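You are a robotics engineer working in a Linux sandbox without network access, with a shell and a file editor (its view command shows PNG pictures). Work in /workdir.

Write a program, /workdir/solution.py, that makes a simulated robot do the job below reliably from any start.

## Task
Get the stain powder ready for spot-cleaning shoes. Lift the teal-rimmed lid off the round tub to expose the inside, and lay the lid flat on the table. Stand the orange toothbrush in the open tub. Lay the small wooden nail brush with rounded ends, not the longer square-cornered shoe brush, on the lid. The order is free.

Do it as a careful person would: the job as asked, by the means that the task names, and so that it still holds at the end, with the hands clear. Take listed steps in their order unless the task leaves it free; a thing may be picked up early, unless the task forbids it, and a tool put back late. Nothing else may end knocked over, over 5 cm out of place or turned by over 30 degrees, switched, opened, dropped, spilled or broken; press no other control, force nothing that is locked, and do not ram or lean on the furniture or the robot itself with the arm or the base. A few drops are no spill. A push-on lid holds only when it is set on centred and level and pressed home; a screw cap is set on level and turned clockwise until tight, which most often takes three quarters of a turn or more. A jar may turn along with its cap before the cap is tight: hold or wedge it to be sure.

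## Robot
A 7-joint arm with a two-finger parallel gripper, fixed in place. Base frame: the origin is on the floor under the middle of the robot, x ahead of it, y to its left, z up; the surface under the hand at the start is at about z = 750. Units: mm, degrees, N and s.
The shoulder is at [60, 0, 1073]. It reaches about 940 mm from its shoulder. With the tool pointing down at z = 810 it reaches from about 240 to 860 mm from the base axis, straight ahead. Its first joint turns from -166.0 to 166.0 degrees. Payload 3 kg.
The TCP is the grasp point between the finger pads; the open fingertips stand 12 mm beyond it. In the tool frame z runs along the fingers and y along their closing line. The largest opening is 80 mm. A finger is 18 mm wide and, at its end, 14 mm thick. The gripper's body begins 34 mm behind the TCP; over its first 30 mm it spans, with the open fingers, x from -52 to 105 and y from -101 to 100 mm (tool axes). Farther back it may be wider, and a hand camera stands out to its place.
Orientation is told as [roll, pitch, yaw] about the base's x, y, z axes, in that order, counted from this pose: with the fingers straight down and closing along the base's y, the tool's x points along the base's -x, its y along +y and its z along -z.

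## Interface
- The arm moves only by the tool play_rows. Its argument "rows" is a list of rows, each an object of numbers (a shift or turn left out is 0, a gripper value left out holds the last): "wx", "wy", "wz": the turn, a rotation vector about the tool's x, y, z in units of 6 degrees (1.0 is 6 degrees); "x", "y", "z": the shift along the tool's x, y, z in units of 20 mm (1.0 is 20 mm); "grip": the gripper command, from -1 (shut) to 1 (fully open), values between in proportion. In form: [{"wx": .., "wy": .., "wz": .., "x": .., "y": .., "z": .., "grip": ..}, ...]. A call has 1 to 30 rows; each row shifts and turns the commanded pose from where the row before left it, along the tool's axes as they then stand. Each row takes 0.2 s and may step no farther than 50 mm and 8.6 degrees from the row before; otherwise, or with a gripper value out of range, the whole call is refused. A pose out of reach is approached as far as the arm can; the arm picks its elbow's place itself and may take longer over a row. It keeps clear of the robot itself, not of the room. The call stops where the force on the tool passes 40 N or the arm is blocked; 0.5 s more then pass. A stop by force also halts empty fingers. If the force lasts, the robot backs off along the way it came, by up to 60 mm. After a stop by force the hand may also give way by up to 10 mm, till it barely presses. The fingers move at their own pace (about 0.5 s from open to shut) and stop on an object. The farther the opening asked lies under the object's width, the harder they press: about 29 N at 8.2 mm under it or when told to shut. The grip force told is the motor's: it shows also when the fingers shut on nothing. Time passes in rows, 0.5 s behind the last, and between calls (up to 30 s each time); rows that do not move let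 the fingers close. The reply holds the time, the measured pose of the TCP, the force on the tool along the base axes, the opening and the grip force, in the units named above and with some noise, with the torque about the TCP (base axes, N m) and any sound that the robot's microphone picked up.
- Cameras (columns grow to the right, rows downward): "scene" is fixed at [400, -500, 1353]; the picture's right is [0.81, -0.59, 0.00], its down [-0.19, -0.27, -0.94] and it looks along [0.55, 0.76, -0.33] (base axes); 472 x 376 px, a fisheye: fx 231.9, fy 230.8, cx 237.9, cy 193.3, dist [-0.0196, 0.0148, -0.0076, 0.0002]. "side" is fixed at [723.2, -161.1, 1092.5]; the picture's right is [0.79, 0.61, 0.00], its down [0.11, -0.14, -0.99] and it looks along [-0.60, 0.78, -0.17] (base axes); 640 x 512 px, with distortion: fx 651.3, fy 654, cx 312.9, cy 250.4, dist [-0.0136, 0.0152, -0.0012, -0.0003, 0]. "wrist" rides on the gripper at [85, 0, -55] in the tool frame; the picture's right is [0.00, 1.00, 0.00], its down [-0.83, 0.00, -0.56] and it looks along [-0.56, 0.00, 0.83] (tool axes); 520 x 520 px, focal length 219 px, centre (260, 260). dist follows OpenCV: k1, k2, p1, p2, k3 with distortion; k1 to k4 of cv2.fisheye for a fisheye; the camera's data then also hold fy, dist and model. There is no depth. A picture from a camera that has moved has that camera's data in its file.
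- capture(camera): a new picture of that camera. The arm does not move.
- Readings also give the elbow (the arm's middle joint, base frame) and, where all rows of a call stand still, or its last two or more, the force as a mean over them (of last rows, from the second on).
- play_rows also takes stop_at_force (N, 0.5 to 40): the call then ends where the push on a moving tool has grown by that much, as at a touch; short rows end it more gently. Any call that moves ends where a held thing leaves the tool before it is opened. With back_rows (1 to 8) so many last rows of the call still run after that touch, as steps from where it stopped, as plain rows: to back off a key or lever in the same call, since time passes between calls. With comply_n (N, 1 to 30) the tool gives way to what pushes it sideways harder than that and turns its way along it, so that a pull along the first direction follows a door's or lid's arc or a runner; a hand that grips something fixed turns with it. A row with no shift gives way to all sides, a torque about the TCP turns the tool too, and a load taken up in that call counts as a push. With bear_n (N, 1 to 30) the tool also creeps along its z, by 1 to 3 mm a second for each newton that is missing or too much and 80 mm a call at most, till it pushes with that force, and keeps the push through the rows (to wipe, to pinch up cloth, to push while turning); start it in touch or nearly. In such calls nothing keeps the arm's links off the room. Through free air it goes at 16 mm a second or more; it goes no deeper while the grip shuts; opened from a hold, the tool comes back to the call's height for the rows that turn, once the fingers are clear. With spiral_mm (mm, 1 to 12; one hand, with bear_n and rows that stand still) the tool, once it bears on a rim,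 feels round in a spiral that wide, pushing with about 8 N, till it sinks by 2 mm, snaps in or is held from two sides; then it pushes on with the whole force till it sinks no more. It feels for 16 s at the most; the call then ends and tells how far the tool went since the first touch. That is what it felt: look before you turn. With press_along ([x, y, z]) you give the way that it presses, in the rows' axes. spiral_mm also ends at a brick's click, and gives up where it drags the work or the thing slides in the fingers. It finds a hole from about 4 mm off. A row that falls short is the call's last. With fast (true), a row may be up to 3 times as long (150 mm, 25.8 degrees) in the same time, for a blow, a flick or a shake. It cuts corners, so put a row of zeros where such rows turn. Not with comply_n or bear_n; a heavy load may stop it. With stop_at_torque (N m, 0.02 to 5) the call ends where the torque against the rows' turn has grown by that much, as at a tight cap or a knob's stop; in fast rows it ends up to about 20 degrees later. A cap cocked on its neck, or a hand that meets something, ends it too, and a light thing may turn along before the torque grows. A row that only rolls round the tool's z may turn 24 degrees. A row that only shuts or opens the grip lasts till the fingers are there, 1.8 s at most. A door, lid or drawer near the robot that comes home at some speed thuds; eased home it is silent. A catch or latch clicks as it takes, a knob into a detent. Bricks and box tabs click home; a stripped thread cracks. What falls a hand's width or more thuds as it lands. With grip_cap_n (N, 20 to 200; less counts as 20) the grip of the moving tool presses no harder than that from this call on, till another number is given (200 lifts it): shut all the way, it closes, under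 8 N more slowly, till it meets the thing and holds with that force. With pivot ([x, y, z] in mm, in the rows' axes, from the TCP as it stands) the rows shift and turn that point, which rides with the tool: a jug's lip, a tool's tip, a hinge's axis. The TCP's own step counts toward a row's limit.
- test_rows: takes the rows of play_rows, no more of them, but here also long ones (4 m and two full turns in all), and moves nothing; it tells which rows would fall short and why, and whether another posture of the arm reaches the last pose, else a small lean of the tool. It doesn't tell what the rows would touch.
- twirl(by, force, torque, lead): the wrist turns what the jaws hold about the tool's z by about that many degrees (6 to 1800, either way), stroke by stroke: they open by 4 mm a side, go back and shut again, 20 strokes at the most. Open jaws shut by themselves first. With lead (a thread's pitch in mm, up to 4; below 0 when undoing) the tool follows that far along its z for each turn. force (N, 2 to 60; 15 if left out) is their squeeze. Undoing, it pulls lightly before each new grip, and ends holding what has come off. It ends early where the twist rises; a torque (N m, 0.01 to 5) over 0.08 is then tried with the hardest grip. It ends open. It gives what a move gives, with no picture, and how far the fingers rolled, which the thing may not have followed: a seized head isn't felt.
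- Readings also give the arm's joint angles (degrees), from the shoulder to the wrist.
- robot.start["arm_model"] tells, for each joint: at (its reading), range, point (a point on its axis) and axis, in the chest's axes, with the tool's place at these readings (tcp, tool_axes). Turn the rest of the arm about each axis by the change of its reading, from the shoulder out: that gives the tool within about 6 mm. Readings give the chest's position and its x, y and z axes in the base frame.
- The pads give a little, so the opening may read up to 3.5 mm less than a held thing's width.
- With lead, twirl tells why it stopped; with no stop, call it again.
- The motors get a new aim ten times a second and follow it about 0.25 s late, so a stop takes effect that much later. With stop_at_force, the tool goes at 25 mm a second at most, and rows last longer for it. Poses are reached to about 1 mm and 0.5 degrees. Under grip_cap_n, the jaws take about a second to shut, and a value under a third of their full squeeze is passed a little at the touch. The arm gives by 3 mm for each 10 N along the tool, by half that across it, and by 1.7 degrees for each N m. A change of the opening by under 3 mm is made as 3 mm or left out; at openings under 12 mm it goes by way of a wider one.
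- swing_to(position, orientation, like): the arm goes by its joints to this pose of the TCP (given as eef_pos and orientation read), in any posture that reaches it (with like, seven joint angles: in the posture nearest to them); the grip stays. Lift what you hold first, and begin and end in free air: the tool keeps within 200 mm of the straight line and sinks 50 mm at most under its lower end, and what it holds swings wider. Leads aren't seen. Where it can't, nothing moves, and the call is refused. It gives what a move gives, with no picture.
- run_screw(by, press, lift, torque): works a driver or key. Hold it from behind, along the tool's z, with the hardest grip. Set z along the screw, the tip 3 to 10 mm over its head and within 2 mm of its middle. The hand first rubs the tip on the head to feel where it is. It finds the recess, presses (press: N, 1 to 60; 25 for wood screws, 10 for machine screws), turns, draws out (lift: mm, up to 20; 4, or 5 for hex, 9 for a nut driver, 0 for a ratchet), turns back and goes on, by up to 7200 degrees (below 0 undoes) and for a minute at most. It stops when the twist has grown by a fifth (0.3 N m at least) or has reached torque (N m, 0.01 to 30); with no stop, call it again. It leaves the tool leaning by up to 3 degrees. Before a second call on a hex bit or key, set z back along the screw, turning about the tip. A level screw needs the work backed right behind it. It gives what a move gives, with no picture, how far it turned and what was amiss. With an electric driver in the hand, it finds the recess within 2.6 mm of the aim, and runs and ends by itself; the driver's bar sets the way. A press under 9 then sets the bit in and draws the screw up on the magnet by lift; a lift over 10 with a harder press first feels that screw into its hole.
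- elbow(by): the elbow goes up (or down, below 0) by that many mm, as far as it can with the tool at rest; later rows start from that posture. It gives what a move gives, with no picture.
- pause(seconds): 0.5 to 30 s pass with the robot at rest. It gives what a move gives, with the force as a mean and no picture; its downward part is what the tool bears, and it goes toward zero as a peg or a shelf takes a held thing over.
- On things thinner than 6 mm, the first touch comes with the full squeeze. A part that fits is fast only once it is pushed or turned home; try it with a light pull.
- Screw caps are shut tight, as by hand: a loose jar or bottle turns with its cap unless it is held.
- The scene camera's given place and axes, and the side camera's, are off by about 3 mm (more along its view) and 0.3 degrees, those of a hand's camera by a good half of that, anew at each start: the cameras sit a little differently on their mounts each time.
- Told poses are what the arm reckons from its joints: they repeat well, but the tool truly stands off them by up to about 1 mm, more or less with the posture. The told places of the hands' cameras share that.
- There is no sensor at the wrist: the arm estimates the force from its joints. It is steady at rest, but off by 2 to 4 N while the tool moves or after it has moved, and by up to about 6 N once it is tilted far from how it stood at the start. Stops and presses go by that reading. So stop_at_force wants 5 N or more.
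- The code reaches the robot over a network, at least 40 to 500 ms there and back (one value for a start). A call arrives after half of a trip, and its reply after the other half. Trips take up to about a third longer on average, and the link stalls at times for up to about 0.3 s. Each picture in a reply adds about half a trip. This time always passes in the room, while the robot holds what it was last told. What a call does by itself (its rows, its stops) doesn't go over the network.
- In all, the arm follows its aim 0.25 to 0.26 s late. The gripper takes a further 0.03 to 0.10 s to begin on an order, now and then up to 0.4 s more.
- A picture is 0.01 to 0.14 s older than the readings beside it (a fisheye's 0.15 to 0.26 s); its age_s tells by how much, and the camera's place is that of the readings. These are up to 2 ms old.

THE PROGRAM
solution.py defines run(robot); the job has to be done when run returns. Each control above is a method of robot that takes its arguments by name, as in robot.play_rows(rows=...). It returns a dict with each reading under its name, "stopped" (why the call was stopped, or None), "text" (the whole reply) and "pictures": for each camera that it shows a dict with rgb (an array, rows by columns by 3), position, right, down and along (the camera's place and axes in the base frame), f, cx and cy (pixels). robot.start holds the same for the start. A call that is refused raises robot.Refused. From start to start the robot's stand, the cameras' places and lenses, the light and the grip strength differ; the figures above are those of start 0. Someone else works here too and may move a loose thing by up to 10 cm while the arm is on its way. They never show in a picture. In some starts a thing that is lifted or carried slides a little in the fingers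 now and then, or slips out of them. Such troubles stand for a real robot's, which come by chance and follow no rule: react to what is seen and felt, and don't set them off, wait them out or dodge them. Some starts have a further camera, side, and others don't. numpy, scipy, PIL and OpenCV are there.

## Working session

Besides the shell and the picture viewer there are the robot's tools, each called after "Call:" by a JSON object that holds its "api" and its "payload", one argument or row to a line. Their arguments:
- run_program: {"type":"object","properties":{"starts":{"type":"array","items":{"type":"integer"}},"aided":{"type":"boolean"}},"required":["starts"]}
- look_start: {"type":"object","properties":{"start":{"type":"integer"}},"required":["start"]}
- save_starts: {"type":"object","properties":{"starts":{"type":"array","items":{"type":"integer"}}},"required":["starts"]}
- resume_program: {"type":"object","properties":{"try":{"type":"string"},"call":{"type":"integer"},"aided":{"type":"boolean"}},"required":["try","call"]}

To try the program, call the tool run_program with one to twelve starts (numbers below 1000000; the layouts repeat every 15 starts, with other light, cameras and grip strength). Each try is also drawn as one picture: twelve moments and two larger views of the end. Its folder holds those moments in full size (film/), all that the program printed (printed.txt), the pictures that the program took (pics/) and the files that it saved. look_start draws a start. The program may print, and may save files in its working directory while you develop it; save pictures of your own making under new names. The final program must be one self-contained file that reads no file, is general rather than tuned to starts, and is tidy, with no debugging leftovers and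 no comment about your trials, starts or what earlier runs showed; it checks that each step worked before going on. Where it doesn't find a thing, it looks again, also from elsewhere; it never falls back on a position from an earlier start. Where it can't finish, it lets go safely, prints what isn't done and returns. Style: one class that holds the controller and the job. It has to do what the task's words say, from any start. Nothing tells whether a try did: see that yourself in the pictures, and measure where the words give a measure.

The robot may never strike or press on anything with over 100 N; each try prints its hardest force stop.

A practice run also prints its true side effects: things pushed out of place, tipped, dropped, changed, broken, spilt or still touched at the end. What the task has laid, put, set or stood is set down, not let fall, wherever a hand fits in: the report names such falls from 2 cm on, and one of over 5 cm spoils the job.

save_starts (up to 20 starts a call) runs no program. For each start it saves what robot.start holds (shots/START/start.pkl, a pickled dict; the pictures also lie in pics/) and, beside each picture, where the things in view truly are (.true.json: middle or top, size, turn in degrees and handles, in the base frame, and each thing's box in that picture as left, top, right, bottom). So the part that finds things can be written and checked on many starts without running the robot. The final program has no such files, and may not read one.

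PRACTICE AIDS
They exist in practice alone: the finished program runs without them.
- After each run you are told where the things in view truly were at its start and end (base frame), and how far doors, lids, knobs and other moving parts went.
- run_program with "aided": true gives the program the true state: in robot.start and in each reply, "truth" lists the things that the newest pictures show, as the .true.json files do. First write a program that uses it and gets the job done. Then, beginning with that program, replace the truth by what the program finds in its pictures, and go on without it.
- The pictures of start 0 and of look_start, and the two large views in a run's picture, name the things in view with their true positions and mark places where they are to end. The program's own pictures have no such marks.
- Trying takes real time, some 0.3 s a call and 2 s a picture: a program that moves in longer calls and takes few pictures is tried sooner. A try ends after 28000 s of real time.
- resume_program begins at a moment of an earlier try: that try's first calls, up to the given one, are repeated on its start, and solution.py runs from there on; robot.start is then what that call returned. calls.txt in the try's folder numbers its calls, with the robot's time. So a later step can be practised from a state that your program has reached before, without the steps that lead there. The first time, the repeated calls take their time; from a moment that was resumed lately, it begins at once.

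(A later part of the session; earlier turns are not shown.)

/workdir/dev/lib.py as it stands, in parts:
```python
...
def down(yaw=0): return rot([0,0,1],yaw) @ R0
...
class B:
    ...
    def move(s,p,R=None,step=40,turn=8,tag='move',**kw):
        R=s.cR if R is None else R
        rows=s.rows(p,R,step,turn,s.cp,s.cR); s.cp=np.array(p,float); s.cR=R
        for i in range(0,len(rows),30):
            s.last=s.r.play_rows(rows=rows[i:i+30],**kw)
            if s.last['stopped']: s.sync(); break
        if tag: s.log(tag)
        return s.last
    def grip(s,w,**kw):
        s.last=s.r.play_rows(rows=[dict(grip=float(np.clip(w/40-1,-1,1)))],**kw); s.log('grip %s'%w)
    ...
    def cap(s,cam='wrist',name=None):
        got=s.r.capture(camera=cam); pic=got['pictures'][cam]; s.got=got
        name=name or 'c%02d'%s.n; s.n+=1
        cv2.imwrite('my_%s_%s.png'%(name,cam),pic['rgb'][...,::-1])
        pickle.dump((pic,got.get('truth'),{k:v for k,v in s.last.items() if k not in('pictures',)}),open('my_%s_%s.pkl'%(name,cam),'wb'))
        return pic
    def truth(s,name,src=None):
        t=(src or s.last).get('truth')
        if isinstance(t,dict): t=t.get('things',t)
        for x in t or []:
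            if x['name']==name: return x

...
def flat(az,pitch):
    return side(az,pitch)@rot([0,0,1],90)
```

```bash
cd /workdir; ls; ls dev runs; cat dev/lib.py; cat dev/e6.py; cat dev/e7.py; cat dev/e8.py
```

```text
dev
pics
runs
shots
solution.py
start0
dev:
e1.py
e2.py
e3.py
e4.py
e5.py
e6.py
e7.py
e8.py
geo.py
kin.py
lib.py

runs:
002_start0
003_start0
004_start0
005_start0
006_start0
007_start0
008_start0
009_start0
010_start0
011_start0
012_start0
013_start0
014_start0
015_start0
import numpy as np, cv2, pickle
from scipy.spatial.transform import Rotation as Rot
np.set_printoptions(precision=1, suppress=True, linewidth=160)
R0 = np.diag([-1., 1., -1.])
def R_from(o): return Rot.from_euler('xyz', o, degrees=True).as_matrix() @ R0
def o_from(R): return Rot.from_matrix(R @ R0).as_euler('xyz', degrees=True)
def rot(axis, deg):
    a=np.array(axis,float); return Rot.from_rotvec(a/np.linalg.norm(a)*np.radians(deg)).as_matrix()
def down(yaw=0): return rot([0,0,1],yaw) @ R0
def frame(z,y):
    z=np.array(z,float); z/=np.linalg.norm(z); y=np.array(y,float); y-=z*(y@z); y/=np.linalg.norm(y)
    return np.column_stack([np.cross(y,z),y,z])
class B:
    def __init__(s, robot):
        s.r=robot; s.last=robot.start; s.n=0; s.shots=[]; s.sync()
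    def sync(s): s.cp=s.p; s.cR=s.R
    @property
    def p(s): return np.array(s.last['eef_pos'],float)
    @property
    def R(s): return R_from(s.last['orientation'])
    def log(s,tag):
        l=s.last
        print(tag,'t',l['time_s'],'p',l['eef_pos'],'o',l['orientation'],'F',l['wrist_force'],'w',l['gripper_width'],'ff',l['finger_force'],'q',l['joint angles'],'stop',(l['stopped'] or '')[:40], [x for x in l['text'].split('\n') if 'sound' in x.lower()])
    def rows(s,p,R,step=40,turn=8,p0=None,Ra=None):
        p0=s.p if p0 is None else p0; Ra=s.R if Ra is None else Ra
        p=np.array(p,float); rv=Rot.from_matrix(Ra.T@R).as_rotvec()
        n=int(max(1,np.ceil(np.linalg.norm(p-p0)/step),np.ceil(np.degrees(np.linalg.norm(rv))/turn)))
        out=[]
        for k in range(n):
            Rk=Ra@Rot.from_rotvec(rv*k/n).as_matrix()
            d=Rk.T@(p-p0)/n/20; w=np.degrees(rv)/n/6
            out.append(dict(x=d[0],y=d[1],z=d[2],wx=w[0],wy=w[1],wz=w[2]))
        return [{k:float(v) for k,v in r.items()} for r in out]
    def move(s,p,R=None,step=40,turn=8,tag='move',**kw):
        R=s.cR if R is None else R
        rows=s.rows(p,R,step,turn,s.cp,s.cR); s.cp=np.array(p,float); s.cR=R
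        for i in range(0,len(rows),30):
            s.last=s.r.play_rows(rows=rows[i:i+30],**kw)
            if s.last['stopped']: s.sync(); break
        if tag: s.log(tag)
        return s.last
    def grip(s,w,**kw):
        s.last=s.r.play_rows(rows=[dict(grip=float(np.clip(w/40-1,-1,1)))],**kw); s.log('grip %s'%w)
    def swing(s,p,R,like=None):
        kw={} if like is None else dict(like=[float(x) for x in like])
        s.last=s.r.swing_to(position=[float(x) for x in p],orientation=[float(x) for x in o_from(R)],**kw); s.log('swing'); s.sync()
    def cap(s,cam='wrist',name=None):
        got=s.r.capture(camera=cam); pic=got['pictures'][cam]; s.got=got
        name=name or 'c%02d'%s.n; s.n+=1
        cv2.imwrite('my_%s_%s.png'%(name,cam),pic['rgb'][...,::-1])
        pickle.dump((pic,got.get('truth'),{k:v for k,v in s.last.items() if k not in('pictures',)}),open('my_%s_%s.pkl'%(name,cam),'wb'))
        return pic
    def truth(s,name,src=None):
        t=(src or s.last).get('truth')
        if isinstance(t,dict): t=t.get('things',t)
        for x in t or []:
            if x['name']==name: return x

def side(az,pitch,cam=1):
    a,t=np.radians(az),np.radians(pitch)
    z=np.array([np.cos(a)*np.cos(t),np.sin(a)*np.cos(t),-np.sin(t)])
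    up=np.array([np.cos(a)*np.sin(t),np.sin(a)*np.sin(t),np.cos(t)])
    return frame(z,up*cam)
def _tr(s,*names):
    for n in names or ('lid','stain powder tub'):
        t=s.truth(n)
        if t: print('    ',n,t['centre'],'yaw',t['yaw'],'tilt',t['tilt'],t['foot_top_z'])
B.tr=_tr
def _st(s,tag=''):
    l=s.last; a=s.truth('lid'); t=s.truth('stain powder tub')
    snd=[x for x in l['text'].split('\n') if 'sound' in x.lower() or 'heard' in x.lower() or 'micro' in x.lower()]
    print('%-10s'%tag,l['time_s'],l['eef_pos'],l['orientation'],'F',l['wrist_force'],'T',l['wrist_torque'],'w',l['gripper_width'],
      'lid',a and [int(x) for x in a['centre']],a and (a['tilt'],a['yaw']),'tub',t and [int(x) for x in t['centre']],t and (t['tilt'],t['yaw']),(l['stopped'] or '')[:30],snd or '')
B.st=_st
def flat(az,pitch):
    return side(az,pitch)@rot([0,0,1],90)
def run(robot):
    b=B(robot)
    L=np.array(b.truth('lid')['centre'])
    az=130; u=np.array([np.cos(np.radians(az)),np.sin(np.radians(az)),0])
    R=side(az,5); C=np.array([0,14,12.])
    def go(d,z,step=3,**kw):
        b.move(np.r_[L[:2],z]-u*d-R@C,R,step=step,tag=None,**kw); b.st('%s %s'%(d,z))
    b.move(L-u*110+[0,0,200],down(az-90))
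    b.move(L-u*110+[0,0,100],R); b.grip(0)
    go(80,900,30); go(65,867,10); go(51,867,2); b.cap()
    for z in (870,873,876,879): go(51,z,1); b.cap()
    for w in (12,18,24,30,40,50,60):
        b.last=robot.play_rows(rows=[dict(grip=w/40-1)]); b.st('w%d'%w); b.cap()
        if 'pop' in b.last['text']: break
def run(robot):
    b=B(robot)
    L=np.array([180,570,874.])
    az=130; u=np.array([np.cos(np.radians(az)),np.sin(np.radians(az)),0]); Z=np.array([0,0,1.])
    def go(P,pit,C,step=3,turn=5,tag='',**kw):
        R=side(az,pit); b.move(P-R@np.array(C,float),R,step=step,turn=turn,tag=None,**kw); b.st(tag)
    T=[0,0,12]
    go(L-u*51+Z*(865-874),5,[0,20,12],2,tag='lower'); b.cap()
    go(L-u*66+Z*(865-874),5,[0,20,12],5,tag='back'); b.grip(30)
    go(L-u*66+Z*3,1,T,5,tag='up'); b.cap()
    go(L-u*51.5+Z*3,1,T,3,tag='in'); b.cap()
    b.grip(0); b.st(); b.cap()
    go(L-u*51.5+Z*25,1,T,4,tag='lift'); b.cap()
    G=np.array([60,450,750.]); th=45; t=np.radians(th)
    far=G+u*56
    tip=far-u*(108*np.cos(t)-5*np.sin(t))+Z*(108*np.sin(t)+5*np.cos(t))
    go(np.r_[tip[:2],900],1,T,20,tag='carry'); b.cap('side')
    go(tip+Z*15,th,T,20,tag='lean'); b.cap()
    go(tip,th,T,3,tag='touch'); b.cap(); b.cap('side')
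    w=8.5
    for w,a in ((16,42.5),(26,39),(38,35),(50,31),(64,26),(80,20),(80,14),(80,8)):
        a=np.radians(a); corner=far-u*112*np.cos(a)+Z*112*np.sin(a)+u*1.5
        R=side(az,th); p=corner-R@np.array([0,-w/2,8])
        rows=b.rows(p,R,4,5,b.cp,b.cR); b.cp=p; b.cR=R
        rows[0]['grip']=w/40-1
        b.last=robot.play_rows(rows=rows); b.st('w%d'%w); b.cap()
    b.move(b.cp-u*20+Z*3,step=3); b.st('out'); b.cap()
    b.move(b.cp+Z*200,down(40)); b.st()
    b.move([220,570,1000],down(0)@rot([0,1,0],34)); b.cap()
    b.move([220,500,950],down(0)); b.cap(); b.cap('side')
    b.grip(0); b.move([180,570,950],down(0)); b.move([180,570,880],down(0)); b.move([180,570,845],down(0),step=3,stop_at_force=5); b.cap()
    b.move([180,570,950],down(0))
def run(robot):
    b=B(robot); Z=np.array([0,0,1.])
    def tb(tag):
        t=b.truth('toothbrush'); l=b.last
        print(tag,l['eef_pos'],l['orientation'],l['wrist_force'],l['gripper_width'],l['joint angles'],t and (t['centre'],t['yaw'],t['tilt'],t['foot_top_z']),(l['stopped'] or '')[:30])
    b.grip(40)
    G=np.array([318,445,763.5])
    b.move(G+Z*190,down(2),tag=None); b.move(G+Z*60,tag=None); b.cap(); tb('above')
    b.move(G,step=10,tag=None); b.cap(); b.grip(0); b.cap(); tb('grip')
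    b.move(G+Z*200,tag=None); b.cap(); tb('up')
    T=np.array([179,571,0.]); az=150
    b.move(T+Z*1060,flat(az,0),tag=None); b.cap(); b.cap('side'); tb('over')
    for z in (1010,995,985,975,960,945):
        b.move(T+Z*z,step=3,stop_at_force=6,tag=None); tb('z%d'%z); b.cap()
        if b.last['stopped']: break
    b.cap('side')
    b.grip(50); tb('open'); b.cap(); b.cap('side')
```

View /workdir/start0/pics/000_scene.png

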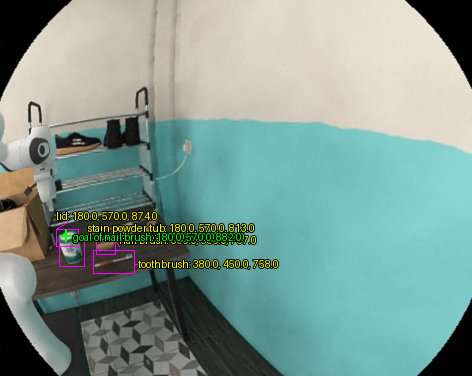

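View /workdir/start0/pics/000_wrist.png

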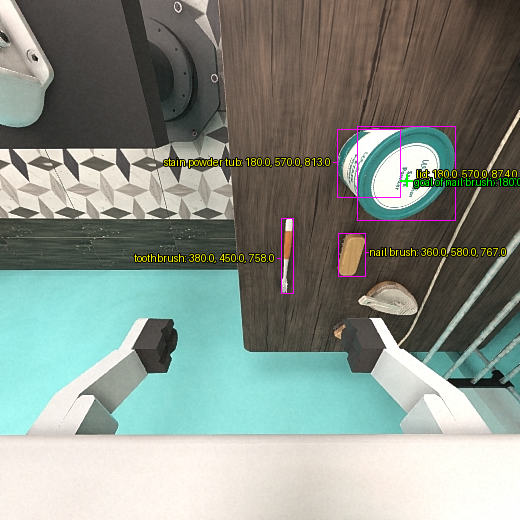

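```bash
cd /workdir; ls shots shots/0 shots/0/pics; cat shots/0/pics/*wrist*.true.json | head -120; ls runs/015_start0 runs/014_start0; cat runs/015_start0/printed.txt; cat dev/geo.py dev/kin.py
```

```text
shots:
0
1
10
11
12
13
14
15
16
17
18
19
2
3
4
5
6
7
8
9

shots/0:
pics
start.pkl

shots/0/pics:
000_scene.json
000_scene.png
000_scene.true.json
000_side.json
000_side.png
000_side.true.json
000_wrist.json
000_wrist.png
000_wrist.true.json
{"time_s": 0.0, "things": [{"name": "stain powder tub", "centre": [180.0, 570.0, 813.0], "size": [104.0, 104.0, 125.0], "yaw": 0.0, "tilt": 0, "foot_top_z": [750.0, 875.0], "box": [337, 129, 400, 197]}, {"name": "toothbrush", "centre": [380.0, 450.0, 758.0], "size": [190.0, 15.0, 17.0], "yaw": 0.0, "tilt": 0, "foot_top_z": [750.0, 767.0], "handles": [[342.0, 450.0, 754.0]], "box": [281, 218, 293, 293]}, {"name": "nail brush", "centre": [360.0, 580.0, 767.0], "size": [95.0, 36.0, 34.0], "yaw": 0.0, "tilt": 0, "foot_top_z": [750.0, 784.0], "box": [338, 233, 365, 276]}, {"name": "lid", "centre": [180.0, 570.0, 874.0], "size": [112.0, 112.0, 10.0], "yaw": 0.0, "tilt": 0, "foot_top_z": [869.0, 879.0], "box": [357, 126, 455, 220]}]}runs/014_start0:
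calls.txt
film
film.png
my_c00_wrist.pkl
my_c00_wrist.png
my_c01_wrist.pkl
my_c01_wrist.png
my_c02_wrist.pkl
my_c02_wrist.png
my_c03_wrist.pkl
my_c03_wrist.png
my_c04_wrist.pkl
my_c04_wrist.png
my_c05_side.pkl
my_c05_side.png
my_c06_wrist.pkl
my_c06_wrist.png
my_c07_wrist.pkl
my_c07_wrist.png
my_c08_side.pkl
my_c08_side.png
my_c09_wrist.pkl
my_c09_wrist.png
my_c10_wrist.pkl
my_c10_wrist.png
my_c11_wrist.pkl
my_c11_wrist.png
my_c12_wrist.pkl
my_c12_wrist.png
my_c13_wrist.pkl
my_c13_wrist.png
my_c14_wrist.pkl
my_c14_wrist.png
my_c15_wrist.pkl
my_c15_wrist.png
my_c16_wrist.pkl
my_c16_wrist.png
my_c17_wrist.pkl
my_c17_wrist.png
my_c18_wrist.pkl
my_c18_wrist.png
my_c19_wrist.pkl
my_c19_wrist.png
my_c20_side.pkl
my_c20_side.png
my_c21_wrist.pkl
my_c21_wrist.png
pics
printed.txt
solution.py

runs/015_start0:
calls.txt
film
film.png
my_c00_wrist.pkl
my_c00_wrist.png
my_c01_wrist.pkl
my_c01_wrist.png
my_c02_wrist.pkl
my_c02_wrist.png
my_c03_wrist.pkl
my_c03_wrist.png
my_c04_wrist.pkl
my_c04_wrist.png
my_c05_side.pkl
my_c05_side.png
my_c06_wrist.pkl
my_c06_wrist.png
my_c07_wrist.pkl
my_c07_wrist.png
my_c08_wrist.pkl
my_c08_wrist.png
my_c09_wrist.pkl
my_c09_wrist.png
my_c10_wrist.pkl
my_c10_wrist.png
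my_c11_wrist.pkl
my_c11_wrist.png
my_c12_side.pkl
my_c12_side.png
my_c13_wrist.pkl
my_c13_wrist.png
my_c14_side.pkl
my_c14_side.png
pics
printed.txt
solution.py
grip 40 t 68.0 p [179.0, 569.9, 950.5] o [0.1, 0.2, 0.0] F [1.3, -2.5, -0.7] w 40.0 ff 0.0 q [71.2, 14.3, 7.2, 118.9, -2.1, 46.9, 79.6] stop  []
above [319.0, 446.4, 823.3] [0.1, -0.2, 1.8] [1.8, 0.7, -0.3] 40.0 [60.6, 20.3, -0.7, 134.1, 0.3, 25.4, 57.9] ([394.0, 445.0, 758.0], 2.0, 0, [750.0, 767.0]) 
grip 0 t 74.5 p [318.3, 446.0, 763.2] o [0.1, -0.2, 1.8] F [1.1, -0.1, -0.1] w 0.0 ff 22.5 q [60.5, 29.3, -0.5, 132.2, 0.3, 18.2, 58.0] stop  []
grip [318.3, 446.0, 763.2] [0.1, -0.2, 1.8] [1.1, -0.1, -0.1] 0.0 [60.5, 29.3, -0.5, 132.2, 0.3, 18.2, 58.0] ([471.0, 424.0, 758.0], 2.0, 0, [750.0, 767.0]) 
up [317.7, 446.2, 963.0] [0.2, -0.3, 1.8] [0.2, -0.7, -0.5] 0.0 [59.7, 2.7, 0.3, 132.6, -0.2, 44.4, 58.3] ([471.0, 424.0, 758.0], 2.0, 0, [750.0, 767.0]) 
over [179.5, 571.9, 1060.1] [5.7, 90.0, -24.3] [0.6, -1.4, 2.5] 0.0 [51.6, 17.6, 6.1, 119.5, 86.7, 90.4, 43.0] ([471.0, 424.0, 758.0], 2.0, 0, [750.0, 767.0]) 
z1010 [179.1, 571.9, 1009.7] [-4.2, 90.0, -34.1] [0.5, -3.2, -0.5] 0.0 [51.4, 23.2, 6.4, 118.9, 86.1, 89.6, 38.1] ([471.0, 424.0, 758.0], 2.0, 0, [750.0, 767.0]) 
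z995 [179.1, 572.1, 995.1] [-6.0, 90.0, -35.9] [0.4, -2.9, 0.1] 0.0 [51.3, 25.0, 6.5, 118.5, 86.0, 89.4, 36.7] ([471.0, 424.0, 758.0], 2.0, 0, [750.0, 767.0]) 
z985 [179.0, 571.7, 985.7] [5.1, 90.0, -24.8] [0.6, -3.3, 0.3] 0.0 [51.3, 26.2, 6.6, 118.2, 85.9, 89.2, 35.8] ([471.0, 424.0, 758.0], 2.0, 0, [750.0, 767.0]) 
z975 [179.0, 571.9, 975.0] [4.6, 90.0, -25.3] [-0.3, -3.2, 1.3] 0.0 [51.2, 27.5, 6.7, 117.9, 85.7, 89.1, 34.9] ([471.0, 424.0, 758.0], 2.0, 0, [750.0, 767.0]) 
z960 [178.7, 572.3, 960.7] [14.0, 90.0, -15.9] [-0.4, -0.9, -1.3] 0.0 [51.2, 29.4, 6.7, 117.3, 85.6, 88.8, 33.6] ([471.0, 424.0, 758.0], 2.0, 0, [750.0, 767.0]) 
z945 [178.9, 571.7, 945.7] [7.2, 90.0, -22.7] [1.0, -1.7, 0.8] 0.0 [51.1, 31.3, 6.8, 116.7, 85.4, 88.6, 32.4] ([471.0, 424.0, 758.0], 2.0, 0, [750.0, 767.0]) 
grip 50 t 94.9 p [178.9, 571.7, 945.6] o [-1.7, 90.0, -31.6] F [1.4, -0.7, 0.5] w 50.3 ff 0.1 q [51.1, 31.3, 6.8, 116.7, 85.4, 88.5, 32.4] stop  []
open [178.9, 571.7, 945.6] [-1.7, 90.0, -31.6] [1.4, -0.7, 0.5] 50.3 [51.1, 31.3, 6.8, 116.7, 85.4, 88.5, 32.4] ([471.0, 424.0, 758.0], 2.0, 0, [750.0, 767.0]) 
import numpy as np, pickle, cv2
np.set_printoptions(precision=1, suppress=True, linewidth=160)
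def ray(pic,u,v):
    d=pic['along']+pic['right']*(u-pic['cx'])/pic['f']+pic['down']*(v-pic['cy'])/pic['f']
    return d
def hit(pic,u,v,z):
    d=ray(pic,u,v); return pic['position']+d*(z-pic['position'][2])/d[2]
def proj(pic,P):
    q=np.asarray(P,float)-pic['position']
    return np.stack([q@pic['right']/(q@pic['along'])*pic['f']+pic['cx'],q@pic['down']/(q@pic['along'])*pic['f']+pic['cy']],-1)
import sys; sys.path.insert(0,'/workdir/dev')
from lib import *
class Arm:
    def __init__(s,start):
        m=start['arm_model']; s.q0=np.array(m['at']); s.lim=np.array(m['range'])
        C=np.array(start['chest axes']).T; c=np.array(start['chest position'])
        s.pt=np.array(m['point'])@C.T+c; s.ax=np.array(m['axis'])@C.T; s.ax/=np.linalg.norm(s.ax,axis=1)[:,None]
        s.tcp=C@np.array(m['tcp'])+c; s.R=Rot.from_matrix(C@np.array(m['tool_axes']).T).as_matrix()
    def fk(s,q):
        R=np.eye(3); t=np.zeros(3); pts=[]; axs=[]
        Rs=Rot.from_rotvec(s.ax*np.radians(q-s.q0)[:,None]).as_matrix()
        for i in range(7):
            pts.append(R@s.pt[i]+t); axs.append(R@s.ax[i])
            t=t+R@(s.pt[i]-Rs[i]@s.pt[i]); R=R@Rs[i]
        return R@s.tcp+t,R@s.R,np.array(pts),np.array(axs)
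    def ik(s,p,R,q,it=60,margin=3,center=0.0):
        q=np.array(q,float)
        for _ in range(it):
            P,Q,pts,axs=s.fk(q)
            e=np.r_[(p-P)/300,Rot.from_matrix(R@Q.T).as_rotvec()]
            J=np.vstack([np.cross(axs,P-pts).T/300,axs.T])
            Ji=J.T@np.linalg.inv(J@J.T+1e-3*np.eye(6))
            dq=np.degrees(Ji@e)
            if center:
                d=np.minimum(q-s.lim[:,0],s.lim[:,1]-q); sg=np.where(q-s.lim[:,0]<s.lim[:,1]-q,1,-1)
                dq+= (np.eye(7)-Ji@J)@(sg*center*np.exp(-d/20))
            elif np.linalg.norm(e)<1e-3: break
            dq*=min(1,20/np.abs(dq).max())
            q=np.clip(q+dq,s.lim[:,0]+margin,s.lim[:,1]-margin)
        return q,np.linalg.norm(e)
def side(az,pitch,cam=1):
    # tool z along azimuth az, pitched down; cam=+1: tool y up
    z=np.array([np.cos(np.radians(az))*np.cos(np.radians(pitch)),np.sin(np.radians(az))*np.cos(np.radians(pitch)),-np.sin(np.radians(pitch))])
    up=np.array([np.cos(np.radians(az))*np.sin(np.radians(pitch)),np.sin(np.radians(az))*np.sin(np.radians(pitch)),np.cos(np.radians(pitch))])
    return frame(z,up*cam)
```

```bash
cd /workdir; python3 - <<'E'
import json,pickle,glob
for i in range(20):
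    s=pickle.load(open(f'shots/{i}/start.pkl','rb'))
    t={}
    for f in glob.glob(f'shots/{i}/pics/*.true.json'):
        for x in json.load(open(f))['things']: t[x['name']]=(x['centre'],x['yaw'],x['size'])
    print(i,s['eef_pos'],s['orientation'],list(s['pictures']),{k:(v[0][:2],v[1]) for k,v in sorted(t.items())})
E
```

```text
0 [195.2, 391.6, 1100.9] [0.1, 0.0, 0.0] ['scene', 'wrist', 'side'] {'lid': ([180.0, 570.0], 0.0), 'nail brush': ([360.0, 580.0], 0.0), 'stain powder tub': ([180.0, 570.0], 0.0), 'toothbrush': ([380.0, 450.0], 0.0)}Traceback (most recent call last):
  File "<stdin>", line 6, in <module>
KeyError: 'yaw'
```

View /workdir/runs/014_start0/my_c19_wrist.png

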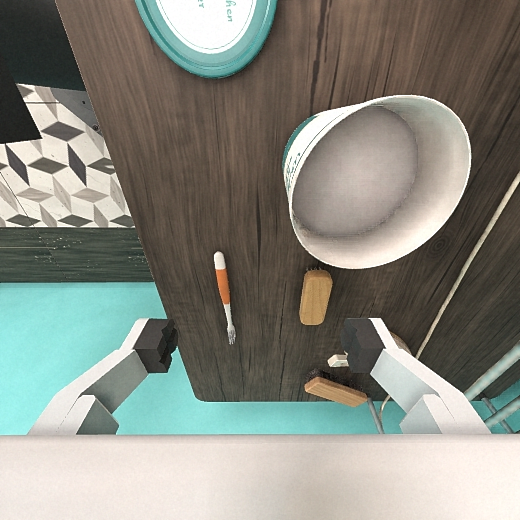

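View /workdir/runs/014_start0/my_c18_wrist.png

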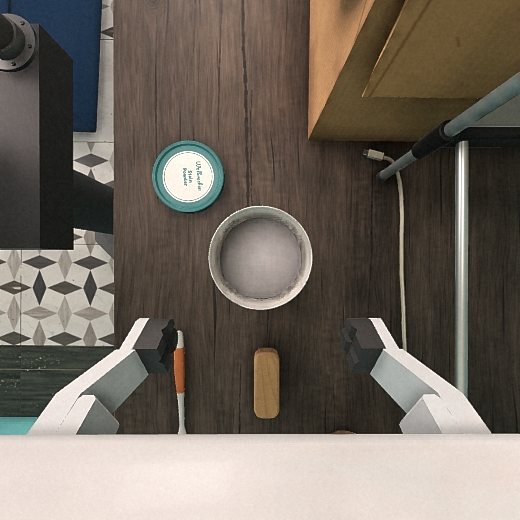

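```bash
cd /workdir; python3 - <<'E'
import json,pickle,glob
for i in range(20):
    s=pickle.load(open(f'shots/{i}/start.pkl','rb'))
    t={}
    for f in glob.glob(f'shots/{i}/pics/*.true.json'):
        for x in json.load(open(f))['things']: t[x['name']]=(x.get('centre',x.get('top')),x.get('yaw'),x.get('size'))
    print(i,s['eef_pos'],s['orientation'],list(s['pictures']),{k:(v[0] and v[0][:2],v[1]) for k,v in sorted(t.items())})
E
```

```text
0 [195.2, 391.6, 1100.9] [0.1, 0.0, 0.0] ['scene', 'wrist', 'side'] {'lid': ([180.0, 570.0], 0.0), 'nail brush': ([360.0, 580.0], 0.0), 'stain powder tub': ([180.0, 570.0], 0.0), 'toothbrush': ([380.0, 450.0], 0.0)}
1 [51.5, 470.6, 1192.1] [0.0, 0.0, -0.1] ['scene', 'wrist', 'side'] {'front box flap': ([-185.0, 580.0], None), 'lid': ([180.0, 520.0], 0.0), 'nail brush': ([360.0, 530.0], 0.0), 'navy deck shoe': ([-113.0, 730.0], 87.0), 'right box flap': ([4.0, 794.0], None), 'stain powder tub': ([180.0, 520.0], 0.0), 'tan sandal': ([-73.0, 759.0], 71.0), 'toothbrush': ([380.0, 400.0], 0.0)}
2 [48.7, 422.9, 1118.6] [-0.1, 0.0, 0.0] ['scene', 'wrist', 'side'] {'front box flap': ([-235.0, 630.0], None), 'lid': ([130.0, 570.0], 0.0), 'nail brush': ([310.0, 580.0], 0.0), 'stain powder tub': ([130.0, 570.0], 0.0), 'toothbrush': ([330.0, 450.0], 0.0)}
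3 [236.2, 410.5, 1110.0] [0.0, 0.0, 0.0] ['scene', 'wrist', 'side'] {'lid': ([180.0, 570.0], 0.0), 'nail brush': ([360.0, 580.0], 0.0), 'stain powder tub': ([180.0, 570.0], 0.0), 'toothbrush': ([380.0, 450.0], 0.0)}
4 [294.9, 335.2, 1194.6] [0.0, 0.1, -0.2] ['scene', 'wrist', 'side'] {'lid': ([180.0, 520.0], 0.0), 'nail brush': ([360.0, 530.0], 0.0), 'stain powder tub': ([180.0, 520.0], 0.0), 'toothbrush': ([380.0, 400.0], 0.0)}
5 [-162.7, 371.6, 1196.2] [0.1, 0.1, 0.0] ['scene', 'wrist', 'side'] {'front box flap': ([-235.0, 630.0], None), 'lid': ([130.0, 570.0], 0.0), 'nail brush': ([310.0, 580.0], 0.0), 'stain powder tub': ([130.0, 570.0], 0.0), 'toothbrush': ([330.0, 450.0], 0.0)}
6 [328.9, 183.8, 1191.8] [0.2, 0.1, -0.1] ['scene', 'wrist', 'side'] {'lid': ([180.0, 570.0], 0.0), 'nail brush': ([360.0, 580.0], 0.0), 'stain powder tub': ([180.0, 570.0], 0.0), 'toothbrush': ([380.0, 450.0], 0.0)}
7 [468.0, 177.4, 1195.9] [0.0, 0.0, 0.0] ['scene', 'wrist', 'side'] {'lid': ([180.0, 520.0], 0.0), 'nail brush': ([360.0, 530.0], 0.0), 'stain powder tub': ([180.0, 520.0], 0.0), 'toothbrush': ([380.0, 400.0], 0.0)}
8 [-177.6, 484.3, 1103.8] [-0.1, 0.0, 0.0] ['scene', 'wrist', 'side'] {'black trainer': ([-278.0, 877.0], 78.0), 'cardboard box': ([-237.0, 836.0], 0.0), 'front box flap': ([-235.0, 630.0], None), 'lid': ([130.0, 570.0], 0.0), 'nail brush': ([310.0, 580.0], 0.0), 'navy deck shoe': ([-345.0, 772.0], -85.0), 'red trainer': ([-238.0, 854.0], 76.0), 'right box flap': ([-46.0, 844.0], None), 'stain powder tub': ([130.0, 570.0], 0.0), 'tan sandal': ([-123.0, 809.0], 71.0), 'toothbrush': ([330.0, 450.0], 0.0)}
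9 [-72.1, 389.8, 1190.7] [0.1, 0.0, -0.1] ['scene', 'wrist', 'side'] {'front box flap': ([-235.0, 630.0], None), 'lid': ([130.0, 570.0], 0.0), 'nail brush': ([310.0, 580.0], 0.0), 'stain powder tub': ([130.0, 570.0], 0.0), 'toothbrush': ([330.0, 450.0], 0.0)}
10 [-29.6, 460.8, 1182.2] [0.0, 0.0, 0.0] ['scene', 'wrist', 'side'] {'front box flap': ([-235.0, 630.0], None), 'lid': ([130.0, 570.0], 0.0), 'nail brush': ([310.0, 580.0], 0.0), 'right box flap': ([-46.0, 844.0], None), 'stain powder tub': ([130.0, 570.0], 0.0), 'tan sandal': ([-123.0, 809.0], 71.0), 'toothbrush': ([330.0, 450.0], 0.0)}
11 [83.0, 455.1, 1148.3] [0.0, 0.0, 0.0] ['scene', 'wrist', 'side'] {'front box flap': ([-235.0, 630.0], None), 'lid': ([130.0, 570.0], 0.0), 'nail brush': ([310.0, 580.0], 0.0), 'stain powder tub': ([130.0, 570.0], 0.0), 'toothbrush': ([330.0, 450.0], 0.0)}
12 [-174.6, 372.1, 1195.8] [0.0, 0.0, 0.0] ['scene', 'wrist', 'side'] {'front box flap': ([-235.0, 630.0], None), 'lid': ([130.0, 570.0], 0.0), 'nail brush': ([310.0, 580.0], 0.0), 'stain powder tub': ([130.0, 570.0], 0.0), 'toothbrush': ([330.0, 450.0], 0.0)}
13 [-78.6, 469.9, 1111.7] [-0.1, 0.0, -0.1] ['scene', 'wrist', 'side'] {'front box flap': ([-235.0, 630.0], None), 'lid': ([130.0, 570.0], 0.0), 'nail brush': ([310.0, 580.0], 0.0), 'red trainer': ([-238.0, 854.0], 76.0), 'right box flap': ([-46.0, 844.0], None), 'stain powder tub': ([130.0, 570.0], 0.0), 'tan sandal': ([-123.0, 809.0], 71.0), 'toothbrush': ([330.0, 450.0], 0.0)}
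14 [101.2, 400.3, 1095.3] [0.0, 0.0, 0.0] ['scene', 'wrist', 'side'] {'front box flap': ([-235.0, 630.0], None), 'lid': ([130.0, 570.0], 0.0), 'nail brush': ([310.0, 580.0], 0.0), 'stain powder tub': ([130.0, 570.0], 0.0), 'toothbrush': ([330.0, 450.0], 0.0)}
15 [346.8, 329.2, 1110.1] [0.1, -0.1, 0.2] ['scene', 'wrist', 'side'] {'lid': ([180.0, 570.0], 0.0), 'nail brush': ([360.0, 580.0], 0.0), 'stain powder tub': ([180.0, 570.0], 0.0), 'toothbrush': ([380.0, 450.0], 0.0)}
16 [343.7, 227.7, 1151.1] [0.0, 0.0, 0.0] ['scene', 'wrist', 'side'] {'lid': ([180.0, 520.0], 0.0), 'nail brush': ([360.0, 530.0], 0.0), 'stain powder tub': ([180.0, 520.0], 0.0), 'toothbrush': ([380.0, 400.0], 0.0)}
17 [121.9, 389.6, 1195.0] [0.1, 0.0, 0.0] ['scene', 'wrist', 'side'] {'lid': ([130.0, 570.0], 0.0), 'nail brush': ([310.0, 580.0], 0.0), 'stain powder tub': ([130.0, 570.0], 0.0), 'toothbrush': ([330.0, 450.0], 0.0)}
18 [-82.6, 483.4, 1180.9] [0.0, 0.0, 0.0] ['scene', 'wrist', 'side'] {'front box flap': ([-185.0, 630.0], None), 'lid': ([180.0, 570.0], 0.0), 'nail brush': ([360.0, 580.0], 0.0), 'navy deck shoe': ([-113.0, 780.0], 87.0), 'red trainer': ([-188.0, 854.0], 76.0), 'right box flap': ([4.0, 844.0], None), 'stain powder tub': ([180.0, 570.0], 0.0), 'tan sandal': ([-73.0, 809.0], 71.0), 'toothbrush': ([380.0, 450.0], 0.0)}
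19 [477.6, 276.5, 1168.2] [0.0, -0.1, 0.0] ['scene', 'wrist', 'side'] {'lid': ([180.0, 520.0], 0.0), 'nail brush': ([360.0, 530.0], 0.0), 'stain powder tub': ([180.0, 520.0], 0.0), 'toothbrush': ([380.0, 400.0], 0.0)}
```

```bash
cd /workdir; cat > dev/e9.py <<'E'
def run(robot):
    b=B(robot); Z=np.array([0,0,1.])
    def tb(tag):
        t=b.truth('toothbrush'); l=b.last; u=b.truth('stain powder tub')
        print(tag,l['time_s'],l['eef_pos'],l['orientation'],l['wrist_force'],l['gripper_width'],t and (t['centre'],t['yaw'],t['tilt'],t['foot_top_z']),u and (u['centre'],u['tilt']),(l['stopped'] or '')[:30],[x for x in l['text'].split('\n') if 'heard' in x])
    b.grip(40)
    c=np.array([386,447.]); yaw=2
    for k in range(6):
        a=np.radians(yaw); G=np.r_[c-62*np.array([np.cos(a),np.sin(a)]),763.5]
        b.move(G+Z*(190 if k==0 else 60),down(yaw),tag=None)
        b.move(G+Z*60,tag=None); b.cap(); t=b.truth('toothbrush',b.got); tb('above')
        if np.linalg.norm(np.array(t['centre'][:2])-c)<1.5: break
        c=np.array(t['centre'][:2]); yaw=t['yaw']
    b.move(G,step=10,tag=None); b.cap(); b.grip(0); b.cap(); tb('grip')
    b.move(G+Z*200,tag=None); b.cap(); tb('up')
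    T=np.array([179,571,0.]); az=150
    b.move(T+Z*1060,flat(az,0),tag=None); b.cap(); b.cap('side'); tb('over')
    for z in (1010,995,985,975,960,945,930,920):
        b.move(T+Z*z,step=3,stop_at_force=6,tag=None); b.cap(); tb('z%d'%z)
        if b.last['stopped']: break
    b.cap('side')
    b.grip(30); tb('open'); b.cap(); b.cap('side')
    b.grip(80); tb('open'); b.cap(); b.cap('side')
    b.move(b.cp-b.cR[:,2]*60,step=10); tb('back'); b.cap(); b.cap('side')
E
cat dev/lib.py dev/e9.py > solution.py
```

```text
(no output)
```

Call:
{"api": "resume_program", "payload": {
  "try": "runs/014_start0",
  "call": 65,
  "aided": true
}}

```text
start 0: the program ran to its end; ended at 107 s after 42 calls; force stops 0; side effects: none; picture: runs/016_start0/film.png
truly, at the start (base frame, mm): stain powder tub middle [180.0, 570.0, 813.0], turned 0.0 degrees; toothbrush middle [380.0, 450.0, 758.0], turned 0.0 degrees; nail brush middle [360.0, 580.0, 767.0], turned 0.0 degrees; lid middle [180.0, 570.0, 874.0], turned 0.0 degrees
truly, at the end (base frame, mm): stain powder tub middle [179.0, 571.0, 813.0], turned 4.0 degrees; toothbrush middle [207.0, 557.0, 843.0], turned 152.0 degrees; nail brush middle [360.0, 580.0, 767.0], turned 0.0 degrees; lid middle [54.0, 460.0, 755.0], turned 5.0 degrees; scrubber handle middle [471.0, 661.0, 803.0], turned to 14.9 degrees (shut 0.0, open 80.0); charging lead plug middle [19.0, 745.0, 753.0], turned -105.0 degrees; white scrubber middle [505.0, 728.0, 778.0], turned 63.0 degrees; scrubber pad middle [501.0, 721.0, 759.0]; right box flap middle [4.0, 844.0, 955.0], turned to 0.1 degrees (shut -255.0, open 0.0); cream charging lead middle [552.0, 795.0, 850.0]; front box flap middle [-185.0, 630.0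, 954.0], turned to 0.1 degrees (shut -245.0, open 0.0)
truly, parts that move: right box flap turns from -255 (shut) to 0 (open) degrees: 0.1 at the start, 0.1 to 0.1 on the way, 0.1 at the end; scrubber handle turns from 0 (shut) to 80 (open) degrees: 14.9 at the start, 14.9 to 14.9 on the way, 14.9 at the end; front box flap turns from -245 (shut) to 0 (open) degrees: 0.1 at the start, 0.1 to 0.1 on the way, 0.1 at the end
]
up 80.4 [409.0, 422.6, 963.5] [0.0, -0.2, 1.8] [0.7, -0.7, -1.2] 14.1 ([471.0, 424.0, 959.0], 2.0, 3, [950.0, 968.0]) ([179.0, 571.0, 813.0], 0)  []
over 83.6 [179.3, 571.5, 1059.3] [111.9, 89.8, 81.9] [1.4, -2.7, 1.3] 14.1 ([175.0, 574.0, 997.0], 111.0, 91, [902.0, 1091.0]) ([179.0, 571.0, 813.0], 0)  []
z1010 88.1 [178.9, 571.8, 1010.3] [84.3, 89.9, 54.4] [0.8, -2.2, 0.6] 14.1 ([175.0, 574.0, 947.0], 106.0, 90, [852.0, 1042.0]) ([179.0, 571.0, 813.0], 0)  []
z995 90.0 [179.1, 571.8, 994.7] [84.6, 89.9, 54.7] [0.9, -2.2, 0.8] 14.1 ([175.0, 573.0, 932.0], 107.0, 90, [837.0, 1027.0]) ([179.0, 571.0, 813.0], 0)  []
z985 91.7 [179.1, 571.5, 985.1] [84.1, 89.9, 54.2] [1.1, -2.2, -1.2] 14.1 ([175.0, 573.0, 922.0], 106.0, 90, [827.0, 1017.0]) ([179.0, 571.0, 813.0], 0)  []
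z975 93.4 [178.7, 571.6, 974.9] [85.0, 89.8, 55.1] [0.0, -1.0, 0.8] 14.1 ([175.0, 573.0, 912.0], 106.0, 90, [817.0, 1007.0]) ([179.0, 571.0, 813.0], 0)  []
z960 95.3 [179.0, 571.7, 960.1] [84.9, 89.8, 55.0] [-0.4, -2.8, -1.4] 14.1 ([175.0, 574.0, 897.0], 105.0, 90, [802.0, 992.0]) ([179.0, 571.0, 813.0], 0)  []
z945 97.2 [178.9, 571.6, 945.0] [82.9, 89.8, 53.0] [-0.9, -3.7, -0.1] 14.1 ([175.0, 573.0, 882.0], 105.0, 90, [787.0, 977.0]) ([179.0, 571.0, 813.0], 0)  []
z930 99.0 [178.8, 571.6, 929.5] [81.4, 89.9, 51.5] [2.0, -3.5, 1.1] 14.1 ([175.0, 573.0, 867.0], 108.0, 90, [772.0, 962.0]) ([179.0, 571.0, 813.0], 0)  []
z920 100.7 [178.6, 571.9, 927.3] [47.7, 89.8, 17.7] [1.4, -3.5, 2.3] 14.1 ([175.0, 574.0, 864.0], 99.0, 90, [770.0, 959.0]) ([179.0, 571.0, 813.0], 0) stopped in row 4: the force on []
grip 30 t 102.2 p [178.6, 571.9, 927.3] o [37.5, 89.8, 7.5] F [1.4, -3.7, 0.8] w 30.0 ff 0.0 q [47.3, 33.9, 11.0, 115.9, 83.7, 86.4, 30.9] stop  []
open 102.2 [178.6, 571.9, 927.3] [37.5, 89.8, 7.5] [1.4, -3.7, 0.8] 30.0 ([192.0, 565.0, 847.0], 152.0, 102, [752.0, 941.0]) ([179.0, 571.0, 813.0], 0)  []
grip 80 t 103.9 p [178.6, 571.9, 927.3] o [32.2, 89.8, 2.3] F [1.5, -3.5, 0.4] w 79.9 ff 0.0 q [47.3, 33.9, 11.0, 115.9, 83.7, 86.4, 30.9] stop  []
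open 103.9 [178.6, 571.9, 927.3] [32.2, 89.8, 2.3] [1.5, -3.5, 0.4] 79.9 ([192.0, 565.0, 847.0], 152.0, 102, [752.0, 941.0]) ([179.0, 571.0, 813.0], 0)  []
move t 106.4 p [231.4, 541.6, 927.5] o [34.4, 89.8, 4.4] F [1.8, -3.0, -0.3] w 79.9 ff 0.0 q [42.9, 34.4, 8.5, 114.5, 78.8, 91.0, 31.5] stop  []
back 106.4 [231.4, 541.6, 927.5] [34.4, 89.8, 4.4] [1.8, -3.0, -0.3] 79.9 ([207.0, 557.0, 843.0], 152.0, 113, [752.0, 934.0]) ([179.0, 571.0, 813.0], 0)  []
```

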